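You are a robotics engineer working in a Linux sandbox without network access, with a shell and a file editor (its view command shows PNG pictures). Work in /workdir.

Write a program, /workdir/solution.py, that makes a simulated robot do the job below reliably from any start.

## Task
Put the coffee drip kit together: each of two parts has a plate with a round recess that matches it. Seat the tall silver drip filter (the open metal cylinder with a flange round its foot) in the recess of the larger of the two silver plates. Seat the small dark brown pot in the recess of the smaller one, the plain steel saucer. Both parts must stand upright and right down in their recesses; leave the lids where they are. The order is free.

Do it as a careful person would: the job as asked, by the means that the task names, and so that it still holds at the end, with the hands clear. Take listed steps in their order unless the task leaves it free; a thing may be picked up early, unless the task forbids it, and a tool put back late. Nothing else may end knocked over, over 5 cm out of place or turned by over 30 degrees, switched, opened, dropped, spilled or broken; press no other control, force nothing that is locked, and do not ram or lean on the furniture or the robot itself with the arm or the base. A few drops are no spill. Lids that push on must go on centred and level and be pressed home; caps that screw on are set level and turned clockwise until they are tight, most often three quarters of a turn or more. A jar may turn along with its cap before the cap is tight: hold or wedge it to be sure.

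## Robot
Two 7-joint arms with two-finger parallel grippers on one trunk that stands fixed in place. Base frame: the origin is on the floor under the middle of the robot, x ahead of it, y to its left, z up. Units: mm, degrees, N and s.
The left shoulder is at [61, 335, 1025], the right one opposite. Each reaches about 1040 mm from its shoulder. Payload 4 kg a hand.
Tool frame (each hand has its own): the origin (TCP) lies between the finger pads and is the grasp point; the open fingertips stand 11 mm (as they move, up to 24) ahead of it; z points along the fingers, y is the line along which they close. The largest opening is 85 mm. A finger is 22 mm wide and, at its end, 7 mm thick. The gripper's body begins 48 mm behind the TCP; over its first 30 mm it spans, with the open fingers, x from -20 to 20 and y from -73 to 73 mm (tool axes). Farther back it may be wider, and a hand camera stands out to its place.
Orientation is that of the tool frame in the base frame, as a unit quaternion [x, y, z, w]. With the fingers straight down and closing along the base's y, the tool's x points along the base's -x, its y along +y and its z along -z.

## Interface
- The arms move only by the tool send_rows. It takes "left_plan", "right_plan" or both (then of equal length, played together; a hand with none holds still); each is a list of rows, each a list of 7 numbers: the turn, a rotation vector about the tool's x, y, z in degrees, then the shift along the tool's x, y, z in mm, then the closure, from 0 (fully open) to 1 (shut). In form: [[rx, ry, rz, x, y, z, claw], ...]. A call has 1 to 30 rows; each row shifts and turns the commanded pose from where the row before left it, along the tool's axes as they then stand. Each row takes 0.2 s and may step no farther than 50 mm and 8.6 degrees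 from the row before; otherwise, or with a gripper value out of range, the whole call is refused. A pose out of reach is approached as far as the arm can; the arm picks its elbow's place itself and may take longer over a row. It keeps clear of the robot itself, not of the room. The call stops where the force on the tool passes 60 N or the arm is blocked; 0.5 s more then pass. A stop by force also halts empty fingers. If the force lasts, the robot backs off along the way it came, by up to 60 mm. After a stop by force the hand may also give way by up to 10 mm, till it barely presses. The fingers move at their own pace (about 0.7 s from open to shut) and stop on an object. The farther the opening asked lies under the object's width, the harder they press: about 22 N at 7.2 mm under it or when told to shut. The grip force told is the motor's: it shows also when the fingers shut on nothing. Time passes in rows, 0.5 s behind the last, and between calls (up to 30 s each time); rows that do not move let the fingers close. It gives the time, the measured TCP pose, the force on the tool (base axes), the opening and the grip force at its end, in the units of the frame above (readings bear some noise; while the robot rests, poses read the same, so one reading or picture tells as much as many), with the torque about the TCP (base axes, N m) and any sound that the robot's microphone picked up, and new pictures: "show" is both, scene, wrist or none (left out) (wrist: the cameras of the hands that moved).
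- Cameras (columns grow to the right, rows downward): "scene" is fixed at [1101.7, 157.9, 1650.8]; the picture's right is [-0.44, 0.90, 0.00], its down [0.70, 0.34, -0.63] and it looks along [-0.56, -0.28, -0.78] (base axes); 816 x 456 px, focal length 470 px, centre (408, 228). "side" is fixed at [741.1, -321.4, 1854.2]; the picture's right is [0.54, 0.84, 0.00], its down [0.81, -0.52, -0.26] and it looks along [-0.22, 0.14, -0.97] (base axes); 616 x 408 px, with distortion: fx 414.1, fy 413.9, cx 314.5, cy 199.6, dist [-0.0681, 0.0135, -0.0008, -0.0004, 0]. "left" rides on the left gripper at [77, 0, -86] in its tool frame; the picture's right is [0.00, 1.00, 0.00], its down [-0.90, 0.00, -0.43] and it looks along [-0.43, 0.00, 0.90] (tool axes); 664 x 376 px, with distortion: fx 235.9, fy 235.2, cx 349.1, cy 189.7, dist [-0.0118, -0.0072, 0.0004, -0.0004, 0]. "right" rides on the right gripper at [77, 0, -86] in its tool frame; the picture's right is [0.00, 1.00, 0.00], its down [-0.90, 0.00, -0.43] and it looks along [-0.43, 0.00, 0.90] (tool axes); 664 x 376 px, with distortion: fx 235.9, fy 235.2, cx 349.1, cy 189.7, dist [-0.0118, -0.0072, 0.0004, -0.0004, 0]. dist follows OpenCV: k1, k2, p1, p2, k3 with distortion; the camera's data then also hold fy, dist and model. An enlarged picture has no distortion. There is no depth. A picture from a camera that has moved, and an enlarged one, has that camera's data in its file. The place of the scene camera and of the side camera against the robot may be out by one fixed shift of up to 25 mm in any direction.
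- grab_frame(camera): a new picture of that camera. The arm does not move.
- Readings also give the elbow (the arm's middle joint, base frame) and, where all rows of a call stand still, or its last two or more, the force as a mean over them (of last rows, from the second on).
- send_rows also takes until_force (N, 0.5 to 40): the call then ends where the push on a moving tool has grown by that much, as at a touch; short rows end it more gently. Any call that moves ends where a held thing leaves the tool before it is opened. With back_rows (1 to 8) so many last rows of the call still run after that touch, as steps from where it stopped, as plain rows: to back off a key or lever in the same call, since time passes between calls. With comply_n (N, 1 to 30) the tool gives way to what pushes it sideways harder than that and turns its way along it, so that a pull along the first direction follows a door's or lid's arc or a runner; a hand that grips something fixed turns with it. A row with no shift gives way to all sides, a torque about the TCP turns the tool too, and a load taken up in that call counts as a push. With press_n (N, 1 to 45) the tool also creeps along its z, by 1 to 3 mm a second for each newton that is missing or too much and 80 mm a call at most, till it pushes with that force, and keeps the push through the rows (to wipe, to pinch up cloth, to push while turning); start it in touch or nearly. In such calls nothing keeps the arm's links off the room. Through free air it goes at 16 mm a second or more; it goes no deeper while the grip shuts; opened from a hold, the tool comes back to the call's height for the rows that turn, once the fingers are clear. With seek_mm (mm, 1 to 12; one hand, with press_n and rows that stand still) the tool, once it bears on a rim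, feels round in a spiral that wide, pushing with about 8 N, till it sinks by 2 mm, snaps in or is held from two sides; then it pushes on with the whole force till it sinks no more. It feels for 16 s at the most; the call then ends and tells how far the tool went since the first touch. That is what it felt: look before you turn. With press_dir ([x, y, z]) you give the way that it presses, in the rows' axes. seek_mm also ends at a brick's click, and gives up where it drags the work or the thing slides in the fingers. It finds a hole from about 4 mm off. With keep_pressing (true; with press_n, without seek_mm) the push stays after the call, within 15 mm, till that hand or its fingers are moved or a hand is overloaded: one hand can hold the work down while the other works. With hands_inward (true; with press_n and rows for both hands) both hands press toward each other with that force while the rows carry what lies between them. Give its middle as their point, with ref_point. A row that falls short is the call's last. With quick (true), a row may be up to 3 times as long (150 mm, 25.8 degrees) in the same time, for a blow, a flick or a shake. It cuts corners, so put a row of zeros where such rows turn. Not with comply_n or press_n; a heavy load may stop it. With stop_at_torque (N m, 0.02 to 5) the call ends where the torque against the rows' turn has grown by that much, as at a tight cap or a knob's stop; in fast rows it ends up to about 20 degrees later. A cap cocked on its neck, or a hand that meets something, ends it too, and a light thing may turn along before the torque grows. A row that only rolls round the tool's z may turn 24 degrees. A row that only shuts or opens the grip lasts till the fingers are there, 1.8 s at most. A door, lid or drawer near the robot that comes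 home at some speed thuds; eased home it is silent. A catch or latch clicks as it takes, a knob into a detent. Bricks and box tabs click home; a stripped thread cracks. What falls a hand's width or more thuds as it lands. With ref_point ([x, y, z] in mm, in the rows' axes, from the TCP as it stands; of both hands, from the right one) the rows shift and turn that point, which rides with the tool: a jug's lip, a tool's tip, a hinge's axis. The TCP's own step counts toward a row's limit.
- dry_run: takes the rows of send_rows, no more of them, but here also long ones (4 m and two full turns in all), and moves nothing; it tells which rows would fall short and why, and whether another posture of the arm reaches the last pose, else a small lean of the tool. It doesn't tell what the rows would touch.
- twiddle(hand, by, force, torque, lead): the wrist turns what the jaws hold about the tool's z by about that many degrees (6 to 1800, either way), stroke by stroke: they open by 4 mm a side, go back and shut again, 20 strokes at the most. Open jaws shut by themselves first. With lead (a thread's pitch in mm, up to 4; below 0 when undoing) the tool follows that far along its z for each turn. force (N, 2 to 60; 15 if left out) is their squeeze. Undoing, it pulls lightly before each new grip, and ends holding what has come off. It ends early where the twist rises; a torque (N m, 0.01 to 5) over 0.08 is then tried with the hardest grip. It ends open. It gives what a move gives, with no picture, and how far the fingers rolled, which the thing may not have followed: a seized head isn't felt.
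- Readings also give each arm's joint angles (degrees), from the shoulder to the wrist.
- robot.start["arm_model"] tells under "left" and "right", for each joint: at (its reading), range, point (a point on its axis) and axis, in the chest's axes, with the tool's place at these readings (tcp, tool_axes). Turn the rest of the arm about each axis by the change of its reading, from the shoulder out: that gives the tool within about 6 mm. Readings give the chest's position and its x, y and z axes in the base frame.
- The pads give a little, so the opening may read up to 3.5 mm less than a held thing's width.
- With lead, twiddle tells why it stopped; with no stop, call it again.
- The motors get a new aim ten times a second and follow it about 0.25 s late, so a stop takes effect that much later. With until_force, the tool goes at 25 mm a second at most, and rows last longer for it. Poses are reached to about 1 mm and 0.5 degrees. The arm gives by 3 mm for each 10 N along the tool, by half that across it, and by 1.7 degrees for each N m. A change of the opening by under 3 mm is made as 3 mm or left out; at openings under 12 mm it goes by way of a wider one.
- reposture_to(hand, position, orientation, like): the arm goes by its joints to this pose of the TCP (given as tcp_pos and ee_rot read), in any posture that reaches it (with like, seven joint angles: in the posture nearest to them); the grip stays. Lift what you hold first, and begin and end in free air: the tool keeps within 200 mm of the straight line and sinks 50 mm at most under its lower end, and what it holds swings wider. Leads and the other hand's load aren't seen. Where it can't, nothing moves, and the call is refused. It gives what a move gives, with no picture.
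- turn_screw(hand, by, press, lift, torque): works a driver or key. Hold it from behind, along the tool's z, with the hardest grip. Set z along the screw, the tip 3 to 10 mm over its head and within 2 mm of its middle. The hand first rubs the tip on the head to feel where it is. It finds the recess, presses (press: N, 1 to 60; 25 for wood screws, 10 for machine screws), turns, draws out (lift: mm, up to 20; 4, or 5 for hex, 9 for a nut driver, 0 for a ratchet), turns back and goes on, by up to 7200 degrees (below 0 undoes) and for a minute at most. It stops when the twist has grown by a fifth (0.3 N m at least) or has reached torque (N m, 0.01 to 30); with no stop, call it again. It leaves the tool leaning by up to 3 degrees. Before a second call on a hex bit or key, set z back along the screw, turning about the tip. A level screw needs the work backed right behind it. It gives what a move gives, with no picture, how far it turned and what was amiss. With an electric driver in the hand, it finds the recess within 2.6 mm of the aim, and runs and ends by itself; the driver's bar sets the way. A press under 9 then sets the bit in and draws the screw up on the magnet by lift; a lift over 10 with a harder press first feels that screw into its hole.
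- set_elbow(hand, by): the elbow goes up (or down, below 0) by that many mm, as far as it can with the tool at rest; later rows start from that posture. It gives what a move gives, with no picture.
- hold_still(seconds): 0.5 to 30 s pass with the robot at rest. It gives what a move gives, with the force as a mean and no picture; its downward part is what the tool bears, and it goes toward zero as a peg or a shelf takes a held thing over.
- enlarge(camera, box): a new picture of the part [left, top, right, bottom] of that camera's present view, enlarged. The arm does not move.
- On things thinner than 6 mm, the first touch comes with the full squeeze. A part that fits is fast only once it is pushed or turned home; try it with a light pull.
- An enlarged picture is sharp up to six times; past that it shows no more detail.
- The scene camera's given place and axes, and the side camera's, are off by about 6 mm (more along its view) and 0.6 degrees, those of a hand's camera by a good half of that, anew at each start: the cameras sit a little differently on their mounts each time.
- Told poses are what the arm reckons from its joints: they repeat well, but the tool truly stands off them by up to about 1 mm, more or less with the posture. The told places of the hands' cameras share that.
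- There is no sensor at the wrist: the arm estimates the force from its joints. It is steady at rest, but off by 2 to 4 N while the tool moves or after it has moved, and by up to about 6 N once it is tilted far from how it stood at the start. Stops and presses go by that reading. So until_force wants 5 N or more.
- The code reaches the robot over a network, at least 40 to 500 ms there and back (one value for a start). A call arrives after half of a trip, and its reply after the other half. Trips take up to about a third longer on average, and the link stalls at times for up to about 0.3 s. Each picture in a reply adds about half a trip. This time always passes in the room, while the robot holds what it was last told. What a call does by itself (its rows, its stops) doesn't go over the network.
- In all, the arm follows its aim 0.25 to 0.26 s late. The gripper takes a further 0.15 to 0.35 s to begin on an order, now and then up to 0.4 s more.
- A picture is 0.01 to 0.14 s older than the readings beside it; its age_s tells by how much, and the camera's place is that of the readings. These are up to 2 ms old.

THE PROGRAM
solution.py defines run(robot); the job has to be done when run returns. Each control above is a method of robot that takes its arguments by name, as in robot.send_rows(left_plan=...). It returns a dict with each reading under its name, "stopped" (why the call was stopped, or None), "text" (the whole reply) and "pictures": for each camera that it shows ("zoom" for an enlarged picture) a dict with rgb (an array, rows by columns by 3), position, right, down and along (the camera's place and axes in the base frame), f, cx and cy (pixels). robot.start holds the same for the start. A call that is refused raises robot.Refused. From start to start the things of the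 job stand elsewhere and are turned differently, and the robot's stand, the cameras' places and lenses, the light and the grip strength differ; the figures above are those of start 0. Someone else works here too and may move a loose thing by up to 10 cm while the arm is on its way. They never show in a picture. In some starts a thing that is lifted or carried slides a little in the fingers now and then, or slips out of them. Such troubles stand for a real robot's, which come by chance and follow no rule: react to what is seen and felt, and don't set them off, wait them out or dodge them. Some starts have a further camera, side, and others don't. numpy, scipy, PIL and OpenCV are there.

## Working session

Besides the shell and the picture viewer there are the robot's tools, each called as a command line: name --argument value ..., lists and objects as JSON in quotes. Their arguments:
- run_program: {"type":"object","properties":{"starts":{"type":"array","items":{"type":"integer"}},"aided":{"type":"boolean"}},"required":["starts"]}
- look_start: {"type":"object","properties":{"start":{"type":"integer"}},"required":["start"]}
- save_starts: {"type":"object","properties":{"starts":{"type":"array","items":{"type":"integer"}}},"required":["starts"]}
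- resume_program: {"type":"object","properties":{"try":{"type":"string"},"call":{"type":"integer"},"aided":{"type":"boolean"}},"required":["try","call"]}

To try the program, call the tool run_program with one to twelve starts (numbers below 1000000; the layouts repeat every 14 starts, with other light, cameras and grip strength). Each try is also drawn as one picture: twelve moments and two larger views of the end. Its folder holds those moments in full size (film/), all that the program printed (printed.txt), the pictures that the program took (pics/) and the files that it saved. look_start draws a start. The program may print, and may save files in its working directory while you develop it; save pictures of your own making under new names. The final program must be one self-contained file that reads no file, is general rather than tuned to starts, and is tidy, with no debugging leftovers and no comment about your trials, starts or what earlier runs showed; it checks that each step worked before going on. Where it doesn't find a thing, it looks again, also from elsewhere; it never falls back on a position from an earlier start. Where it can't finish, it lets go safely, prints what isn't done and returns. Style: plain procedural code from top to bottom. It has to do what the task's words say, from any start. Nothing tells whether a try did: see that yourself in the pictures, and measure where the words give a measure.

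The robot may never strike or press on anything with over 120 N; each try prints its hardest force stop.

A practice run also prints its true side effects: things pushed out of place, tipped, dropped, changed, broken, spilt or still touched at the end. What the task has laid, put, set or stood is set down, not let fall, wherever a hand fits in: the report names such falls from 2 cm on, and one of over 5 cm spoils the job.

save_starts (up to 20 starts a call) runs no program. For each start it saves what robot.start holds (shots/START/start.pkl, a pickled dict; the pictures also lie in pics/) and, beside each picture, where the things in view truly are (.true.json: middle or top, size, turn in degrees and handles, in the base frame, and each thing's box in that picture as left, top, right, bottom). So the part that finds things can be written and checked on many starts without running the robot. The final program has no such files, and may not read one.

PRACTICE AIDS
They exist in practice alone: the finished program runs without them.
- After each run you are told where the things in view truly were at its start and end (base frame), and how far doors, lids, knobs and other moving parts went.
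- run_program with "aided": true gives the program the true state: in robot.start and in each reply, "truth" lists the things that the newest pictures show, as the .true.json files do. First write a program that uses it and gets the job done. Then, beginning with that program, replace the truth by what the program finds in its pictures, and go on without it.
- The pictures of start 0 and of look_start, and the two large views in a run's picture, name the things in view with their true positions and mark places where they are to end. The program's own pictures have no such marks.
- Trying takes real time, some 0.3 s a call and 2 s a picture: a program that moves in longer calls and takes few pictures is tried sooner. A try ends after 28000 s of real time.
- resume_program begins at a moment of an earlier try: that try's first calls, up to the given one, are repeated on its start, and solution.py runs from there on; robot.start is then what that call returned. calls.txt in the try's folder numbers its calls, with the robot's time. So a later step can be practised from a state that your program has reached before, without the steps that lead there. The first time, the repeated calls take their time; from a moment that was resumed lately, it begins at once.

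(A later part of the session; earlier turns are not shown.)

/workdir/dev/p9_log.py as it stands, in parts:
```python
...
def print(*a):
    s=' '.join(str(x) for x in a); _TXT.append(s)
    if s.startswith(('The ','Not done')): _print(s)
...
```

run_program --starts '[7000,21002,35003,63004,77006,91008,140009,210010,280011,350012,420013,490002]'

```text
start 7000: the program ran to its end; ended at 111 s after 109 calls; force stops 0; side effects: none; picture: runs/015_start7000/film.png
truly, at the start (base frame, mm): coffee drip filter middle [777.0, -292.0, 804.0], turned 169.0 degrees; phin plate top [769.0, -84.0, 764.0], turned 2.0 degrees; small brown pot middle [765.0, 208.0, 786.0], turned -105.0 degrees; tin saucer top [796.0, 68.0, 764.0], turned -90.0 degrees
truly, at the end (base frame, mm): coffee drip filter middle [769.0, -85.0, 808.0], turned -174.0 degrees; phin plate top [769.0, -84.0, 764.0], turned 2.0 degrees; small brown pot middle [802.0, 82.0, 790.0], turned -114.0 degrees; tin saucer top [796.0, 68.0, 764.0], turned -90.0 degrees; filter lid middle [808.0, -435.0, 778.0], turned -88.0 degrees; filter plate middle [769.0, -84.0, 765.0], turned 2.0 degrees
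The pot is seated in the saucer.
The filter is seated in the plate.

start 21002: the program ran to its end; ended at 167 s after 109 calls; force stops 0; side effects: none; picture: runs/015_start21002/film.png
truly, at the start (base frame, mm): coffee drip filter middle [788.0, -311.0, 804.0], turned 2.0 degrees; phin plate top [831.0, -116.0, 764.0], turned 56.0 degrees; small brown pot middle [702.0, 99.0, 786.0], turned 1.0 degrees; tin saucer top [836.0, 71.0, 764.0], turned -99.0 degrees
truly, at the end (base frame, mm): coffee drip filter middle [831.0, -114.0, 808.0], turned 15.0 degrees; phin plate top [831.0, -116.0, 764.0], turned 56.0 degrees; small brown pot middle [823.0, 71.0, 790.0], turned 6.0 degrees; tin saucer top [836.0, 71.0, 764.0], turned -99.0 degrees; filter lid middle [764.0, -460.0, 778.0], turned -90.0 degrees
The pot is seated in the saucer.
The filter is seated in the plate.

start 35003: the program ran to its end; ended at 106 s after 98 calls; force stops 0; side effects: none; picture: runs/015_start35003/film.png
truly, at the start (base frame, mm): coffee drip filter middle [890.0, -191.0, 804.0], turned 6.0 degrees; phin plate top [885.0, -12.0, 764.0], turned 28.0 degrees; small brown pot middle [824.0, 337.0, 786.0], turned 177.0 degrees; tin saucer top [750.0, 149.0, 764.0], turned 89.0 degrees
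truly, at the end (base frame, mm): coffee drip filter middle [886.0, -13.0, 808.0], turned 17.0 degrees; phin plate top [885.0, -12.0, 764.0], turned 28.0 degrees; small brown pot middle [763.0, 144.0, 790.0], turned 162.0 degrees; tin saucer top [750.0, 149.0, 764.0], turned 89.0 degrees; filter lid middle [808.0, -376.0, 778.0], turned -87.0 degrees; steel saucer middle [750.0, 149.0, 765.0], turned 89.0 degrees; tall glass middle [751.0, -629.0, 835.0], turned -87.0 degrees
truly, parts that move: tare button slides from 0 (shut) to 1 (open) mm: -0 at the start, -0 to -0 on the way, -0 at the end
The pot is seated in the saucer.
The filter is seated in the plate.

start 63004: the program ran to its end; ended at 105 s after 106 calls; force stops 0; side effects: none; picture: runs/015_start63004/film.png
truly, at the start (base frame, mm): coffee drip filter middle [673.0, -310.0, 804.0], turned 121.0 degrees; phin plate top [867.0, -70.0, 764.0], turned -1.0 degrees; small brown pot middle [765.0, 382.0, 786.0], turned -62.0 degrees; tin saucer top [675.0, 23.0, 764.0], turned 55.0 degrees
truly, at the end (base frame, mm): coffee drip filter middle [867.0, -70.0, 808.0], turned 135.0 degrees; phin plate top [867.0, -70.0, 764.0], turned -1.0 degrees; small brown pot middle [677.0, 37.0, 790.0], turned -91.0 degrees; tin saucer top [675.0, 23.0, 764.0], turned 55.0 degrees; filter lid middle [724.0, -486.0, 778.0], turned -92.0 degrees; steel saucer middle [675.0, 23.0, 765.0], turned 55.0 degrees
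The pot is seated in the saucer.
The filter is seated in the plate.

start 77006: the program ran to its end; ended at 113 s after 100 calls; force stops 0; side effects: none; picture: runs/015_start77006/film.png
truly, at the start (base frame, mm): coffee drip filter middle [705.0, -242.0, 804.0], turned -170.0 degrees; phin plate top [788.0, -68.0, 764.0], turned -85.0 degrees; small brown pot middle [756.0, 299.0, 786.0], turned 34.0 degrees; tin saucer top [694.0, 139.0, 764.0], turned 127.0 degrees; steel saucer middle [694.0, 139.0, 765.0], turned 127.0 degrees
truly, at the end (base frame, mm): coffee drip filter middle [789.0, -68.0, 808.0], turned -158.0 degrees; phin plate top [788.0, -68.0, 764.0], turned -85.0 degrees; small brown pot middle [680.0, 136.0, 790.0], turned 16.0 degrees; tin saucer top [694.0, 139.0, 764.0], turned 127.0 degrees; filter lid middle [789.0, -419.0, 778.0], turned -85.0 degrees; steel saucer middle [694.0, 139.0, 765.0], turned 127.0 degrees
truly, parts that move: tare button slides from 0 (shut) to 1 (open) mm: -0 at the start, -0 to -0 on the way, -0 at the end
The pot is seated in the saucer.
The filter is seated in the plate.

start 91008: the program ran to its end; ended at 112 s after 117 calls; force stops 0; side effects: none; picture: runs/015_start91008/film.png
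truly, at the start (base frame, mm): coffee drip filter middle [756.0, -215.0, 804.0], turned 134.0 degrees; phin plate top [838.0, -45.0, 764.0], turned -88.0 degrees; small brown pot middle [718.0, 404.0, 786.0], turned -20.0 degrees; tin saucer top [783.0, 241.0, 764.0], turned 9.0 degrees
truly, at the end (base frame, mm): coffee drip filter middle [838.0, -45.0, 808.0], turned 142.0 degrees; phin plate top [838.0, -45.0, 764.0], turned -88.0 degrees; small brown pot middle [770.0, 245.0, 790.0], turned -30.0 degrees; tin saucer top [783.0, 241.0, 764.0], turned 9.0 degrees; steel saucer middle [783.0, 241.0, 765.0], turned 9.0 degrees; filter lid middle [818.0, -395.0, 778.0], turned -88.0 degrees; tall glass middle [754.0, -647.0, 835.0], turned -88.0 degrees
truly, parts that move: tare button slides from 0 (shut) to 1 (open) mm: -0 at the start, -0 to -0 on the way, -0 at the end
The pot is seated in the saucer.
The filter is seated in the plate.

start 140009: the program ran to its end; ended at 142 s after 102 calls; force stops 0; side effects: none; picture: runs/015_start140009/film.png
truly, at the start (base frame, mm): coffee drip filter middle [738.0, -365.0, 804.0], turned -162.0 degrees; phin plate top [690.0, -167.0, 764.0], turned 177.0 degrees; small brown pot middle [677.0, 98.0, 786.0], turned -170.0 degrees; tin saucer top [841.0, 156.0, 764.0], turned 155.0 degrees; tall glass middle [607.0, -774.0, 835.0], turned -93.0 degrees; kettle lid middle [656.0, -953.0, 975.0], turned to -0.0 degrees (shut 0.0, open 82.0); kettle switch middle [556.0, -999.0, 798.0], turned to 0.0 degrees (shut 0.0, open 14.0)
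truly, at the end (base frame, mm): coffee drip filter middle [691.0, -167.0, 808.0], turned -143.0 degrees; phin plate top [690.0, -167.0, 764.0], turned 177.0 degrees; small brown pot middle [853.0, 159.0, 790.0], turned -162.0 degrees; tin saucer top [841.0, 156.0, 764.0], turned 155.0 degrees; filter plate middle [690.0, -167.0, 765.0], turned 177.0 degrees; filter lid middle [691.0, -529.0, 778.0], turned -93.0 degrees; steel saucer middle [841.0, 156.0, 765.0], turned 155.0 degrees
truly, parts that move: kettle lid turns from 0 (shut) to 82 (open) degrees: -0 at the start, -0 to -0 on the way, -0 at the end; kettle switch turns from 0 (shut) to 14 (open) degrees: 0 at the start, 0 to 0 on the way, 0 at the end; tare button slides from 0 (shut) to 1 (open) mm: -0 at the start, -0 to -0 on the way, -0 at the end; power button slides from 0 (shut) to 1 (open) mm: -0 at the start, -0 to -0 on the way, -0 at the end
The pot is seated in the saucer.
The filter is seated in the plate.

start 210010: the program ran to its end; ended at 122 s after 113 calls; force stops 0; side effects: none; picture: runs/015_start210010/film.png
truly, at the start (base frame, mm): coffee drip filter middle [633.0, -312.0, 804.0], turned 175.0 degrees; phin plate top [723.0, -84.0, 764.0], turned -24.0 degrees; small brown pot middle [800.0, 210.0, 786.0], turned 101.0 degrees; tin saucer top [657.0, 104.0, 764.0], turned -96.0 degrees; steel saucer middle [657.0, 104.0, 765.0], turned -96.0 degrees
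truly, at the end (base frame, mm): coffee drip filter middle [723.0, -83.0, 808.0], turned -167.0 degrees; phin plate top [723.0, -84.0, 764.0], turned -24.0 degrees; small brown pot middle [653.0, 91.0, 790.0], turned 80.0 degrees; tin saucer top [657.0, 105.0, 764.0], turned -96.0 degrees; filter lid middle [691.0, -467.0, 778.0], turned -94.0 degrees; steel saucer middle [657.0, 105.0, 765.0], turned -96.0 degrees; filter plate middle [723.0, -84.0, 765.0], turned -24.0 degrees; tall glass middle [602.0, -711.0, 835.0], turned -94.0 degrees
The pot is seated in the saucer.
The filter is seated in the plate.

start 280011: the program ran to its end; ended at 120 s after 111 calls; force stops 0; side effects: none; picture: runs/015_start280011/film.png
truly, at the start (base frame, mm): coffee drip filter middle [738.0, -296.0, 804.0], turned -174.0 degrees; phin plate top [821.0, -101.0, 764.0], turned -87.0 degrees; small brown pot middle [738.0, 266.0, 786.0], turned -78.0 degrees; tin saucer top [846.0, 57.0, 764.0], turned 130.0 degrees; tall glass middle [752.0, -705.0, 835.0], turned -87.0 degrees
truly, at the end (base frame, mm): coffee drip filter middle [822.0, -101.0, 808.0], turned -163.0 degrees; phin plate top [821.0, -101.0, 764.0], turned -87.0 degrees; small brown pot middle [844.0, 70.0, 790.0], turned -82.0 degrees; tin saucer top [846.0, 57.0, 764.0], turned 130.0 degrees; filter lid middle [809.0, -452.0, 778.0], turned -87.0 degrees
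The pot is seated in the saucer.
The filter is seated in the plate.

start 350012: the program ran to its end; ended at 158 s after 102 calls; force stops 0; side effects: none; picture: runs/015_start350012/film.png
truly, at the start (base frame, mm): coffee drip filter middle [733.0, -261.0, 804.0], turned 22.0 degrees; phin plate top [739.0, -95.0, 764.0], turned 91.0 degrees; small brown pot middle [803.0, 366.0, 786.0], turned -9.0 degrees; tin saucer top [784.0, 75.0, 764.0], turned 144.0 degrees
truly, at the end (base frame, mm): coffee drip filter middle [740.0, -95.0, 808.0], turned 36.0 degrees; phin plate top [739.0, -95.0, 764.0], turned 91.0 degrees; small brown pot middle [771.0, 82.0, 790.0], turned -30.0 degrees; tin saucer top [784.0, 75.0, 764.0], turned 144.0 degrees; filter lid middle [808.0, -438.0, 778.0], turned -86.0 degrees; filter plate middle [739.0, -95.0, 765.0], turned 91.0 degrees
The pot is seated in the saucer.
The filter is seated in the plate.

start 420013: the program ran to its end; ended at 146 s after 98 calls; force stops 0; side effects: none; picture: runs/015_start420013/film.png
truly, at the start (base frame, mm): coffee drip filter middle [768.0, -294.0, 804.0], turned 131.0 degrees; phin plate top [833.0, -135.0, 764.0], turned -92.0 degrees; small brown pot middle [880.0, 289.0, 786.0], turned -165.0 degrees; tin saucer top [863.0, 136.0, 764.0], turned -61.0 degrees
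truly, at the end (base frame, mm): coffee drip filter middle [834.0, -135.0, 808.0], turned 142.0 degrees; phin plate top [833.0, -135.0, 764.0], turned -92.0 degrees; small brown pot middle [876.0, 137.0, 790.0], turned -174.0 degrees; tin saucer top [863.0, 136.0, 764.0], turned -61.0 degrees; filter lid middle [792.0, -484.0, 778.0], turned -92.0 degrees; filter plate middle [833.0, -135.0, 765.0], turned -92.0 degrees
The pot is seated in the saucer.
The filter is seated in the plate.

start 490002: the program ran to its end; ended at 102 s after 98 calls; force stops 0; side effects: none; picture: runs/015_start490002/film.png
truly, at the start (base frame, mm): coffee drip filter middle [788.0, -311.0, 804.0], turned 2.0 degrees; phin plate top [831.0, -116.0, 764.0], turned 56.0 degrees; small brown pot middle [702.0, 99.0, 786.0], turned 1.0 degrees; tin saucer top [836.0, 71.0, 764.0], turned -99.0 degrees
truly, at the end (base frame, mm): coffee drip filter middle [831.0, -116.0, 808.0], turned 15.0 degrees; phin plate top [831.0, -116.0, 764.0], turned 56.0 degrees; small brown pot middle [821.0, 70.0, 790.0], turned 5.0 degrees; tin saucer top [836.0, 71.0, 764.0], turned -99.0 degrees; filter lid middle [764.0, -460.0, 778.0], turned -90.0 degrees
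The pot is seated in the saucer.
The filter is seated in the plate.
```

```bash
cd /workdir && python3 - <<'E'
import math,glob,re
D={7000:((769,-85),(769,-84),(802,82,-114),(796,68)),21002:((831,-114),(831,-116),(823,71,6),(836,71)),35003:((886,-13),(885,-12),(763,144,162),(750,149)),63004:((867,-70),(867,-70),(677,37,-91),(675,23)),77006:((789,-68),(788,-68),(680,136,16),(694,139)),91008:((838,-45),(838,-45),(770,245,-30),(783,241)),140009:((691,-167),(690,-167),(853,159,-162),(841,156)),210010:((723,-83),(723,-84),(653,91,80),(657,105)),280011:((822,-101),(821,-101),(844,70,-82),(846,57)),350012:((740,-95),(739,-95),(771,82,-30),(784,75)),420013:((834,-135),(833,-135),(876,137,-174),(863,136)),490002:((831,-116),(831,-116),(821,70,5),(836,71))}
for s,(f,p,o,c) in D.items():
    a=math.radians(o[2]); print(s, s%14, round(math.dist(f,p),1), round(math.dist((o[0]+15*math.cos(a),o[1]+15*math.sin(a)),c),1))
for d in sorted(glob.glob('runs/015_start*')):
    s=''.join({'send_rows':'m','grab_frame':'g','enlarge':'E','reposture_to':'R'}[l.split()[3]] for l in open(d+'/calls.txt') if l.strip())
    s=s.replace('mgE','L').replace('mg','.')
    print(d.split('start')[1].rjust(7), len(re.findall(r'L\.m\.',s)), s)
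E
cmp solution.py runs/015_start7000/solution.py && echo same; grep -nE "open\(|truth|pickle|import os" solution.py
```

```text
7000 0 1.0 0.3
21002 2 2.0 2.5
35003 3 1.4 1.3
63004 4 0.0 2.0
77006 6 1.0 1.2
91008 8 0.0 3.5
140009 9 1.0 2.8
210010 10 1.0 1.6
280011 11 1.0 1.9
350012 12 1.0 0.5
420013 13 1.0 2.0
490002 2 0.0 0.3
 140009 2 RRLL.m...........mmLLmRLL.m............mmLLmRLLmRLLmR
 210010 3 RRLL.m.LL.m...........mmLLmRLL.m............mmLLmRLLmRLLmR
  21002 3 RRLL.m.LL.m.........mmLLmRLL.m............mmLLmRLLmRLLmR
 280011 3 RRLL.m.LL.m..........mmLLmRLL.m............mmLLmRLLmRLLmR
 350012 2 RRLL.m............mmLLmRLL.m...........mmLLmRLLmRLLmR
  35003 2 RRLL.m...........mmLLmRLL.m...........mmLLmRLLLLmR
 420013 2 RRLL.m..........mmLLmRLL.m...........mmLLmRLLmRLLmR
 490002 2 RRLL.m.........mmLLmRLL.m............mmLLmRLLmRLLmR
  63004 2 RRLL.m.............mmLLmRLL.m..............mmLLLLLLmR
   7000 3 RRLL.m.LL.m.........mmLLmRLL.m............mmLLmRLLmRLLmR
  77006 2 RRLL.m..........mmLLmRLL.m............mmLLmRLLmRLLmR
  91008 3 RR.L.L.m.LL.m............mmLLmRLL.m............mmLLmRLLLLmR
same
```

View /workdir/runs/015_start91008/film.png

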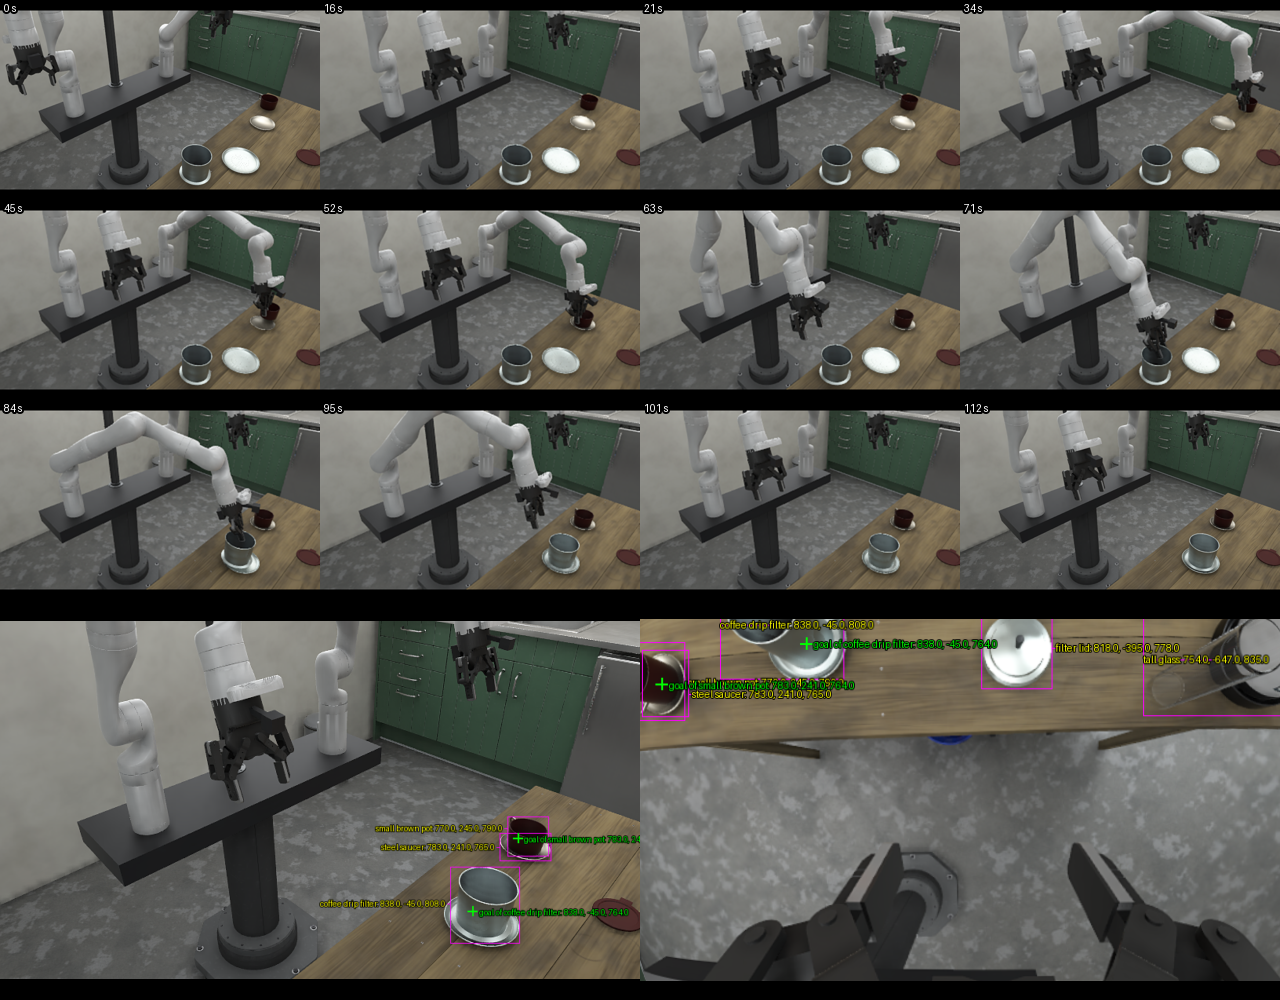

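```bash
cd /workdir && python3 - <<'E'
import glob,cv2,numpy as np,os
ims=[]
for d,i in [('7000',3),('21002',3),('210010',3),('280011',3),('91008',5),('490002',3)]:
    f=sorted(glob.glob(f'runs/015_start{d}/pics/*_left.png'))[i]
    im=cv2.resize(cv2.imread(f),(480,272)); cv2.putText(im,d+' '+os.path.basename(f),(5,18),0,0.55,(0,255,255),2); ims.append(im)
cv2.imwrite('/tmp/moved2.png',np.vstack([np.hstack(ims[:3]),np.hstack(ims[3:])]))
E
```

```text
(no output)
```

View /tmp/moved2.png

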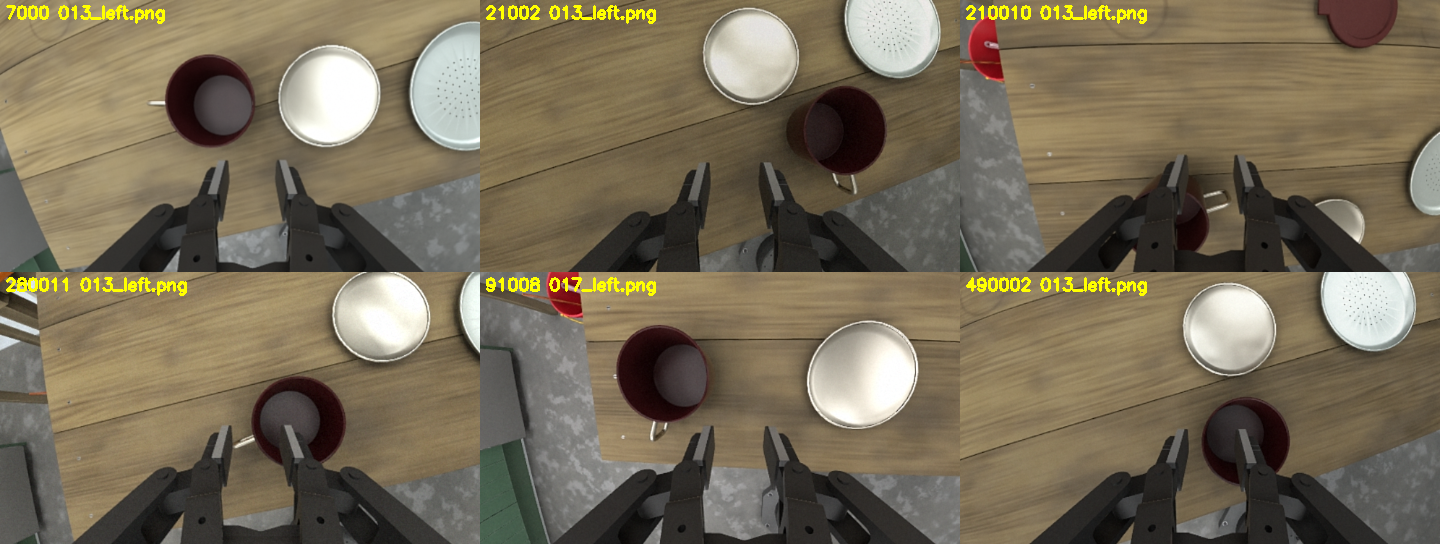

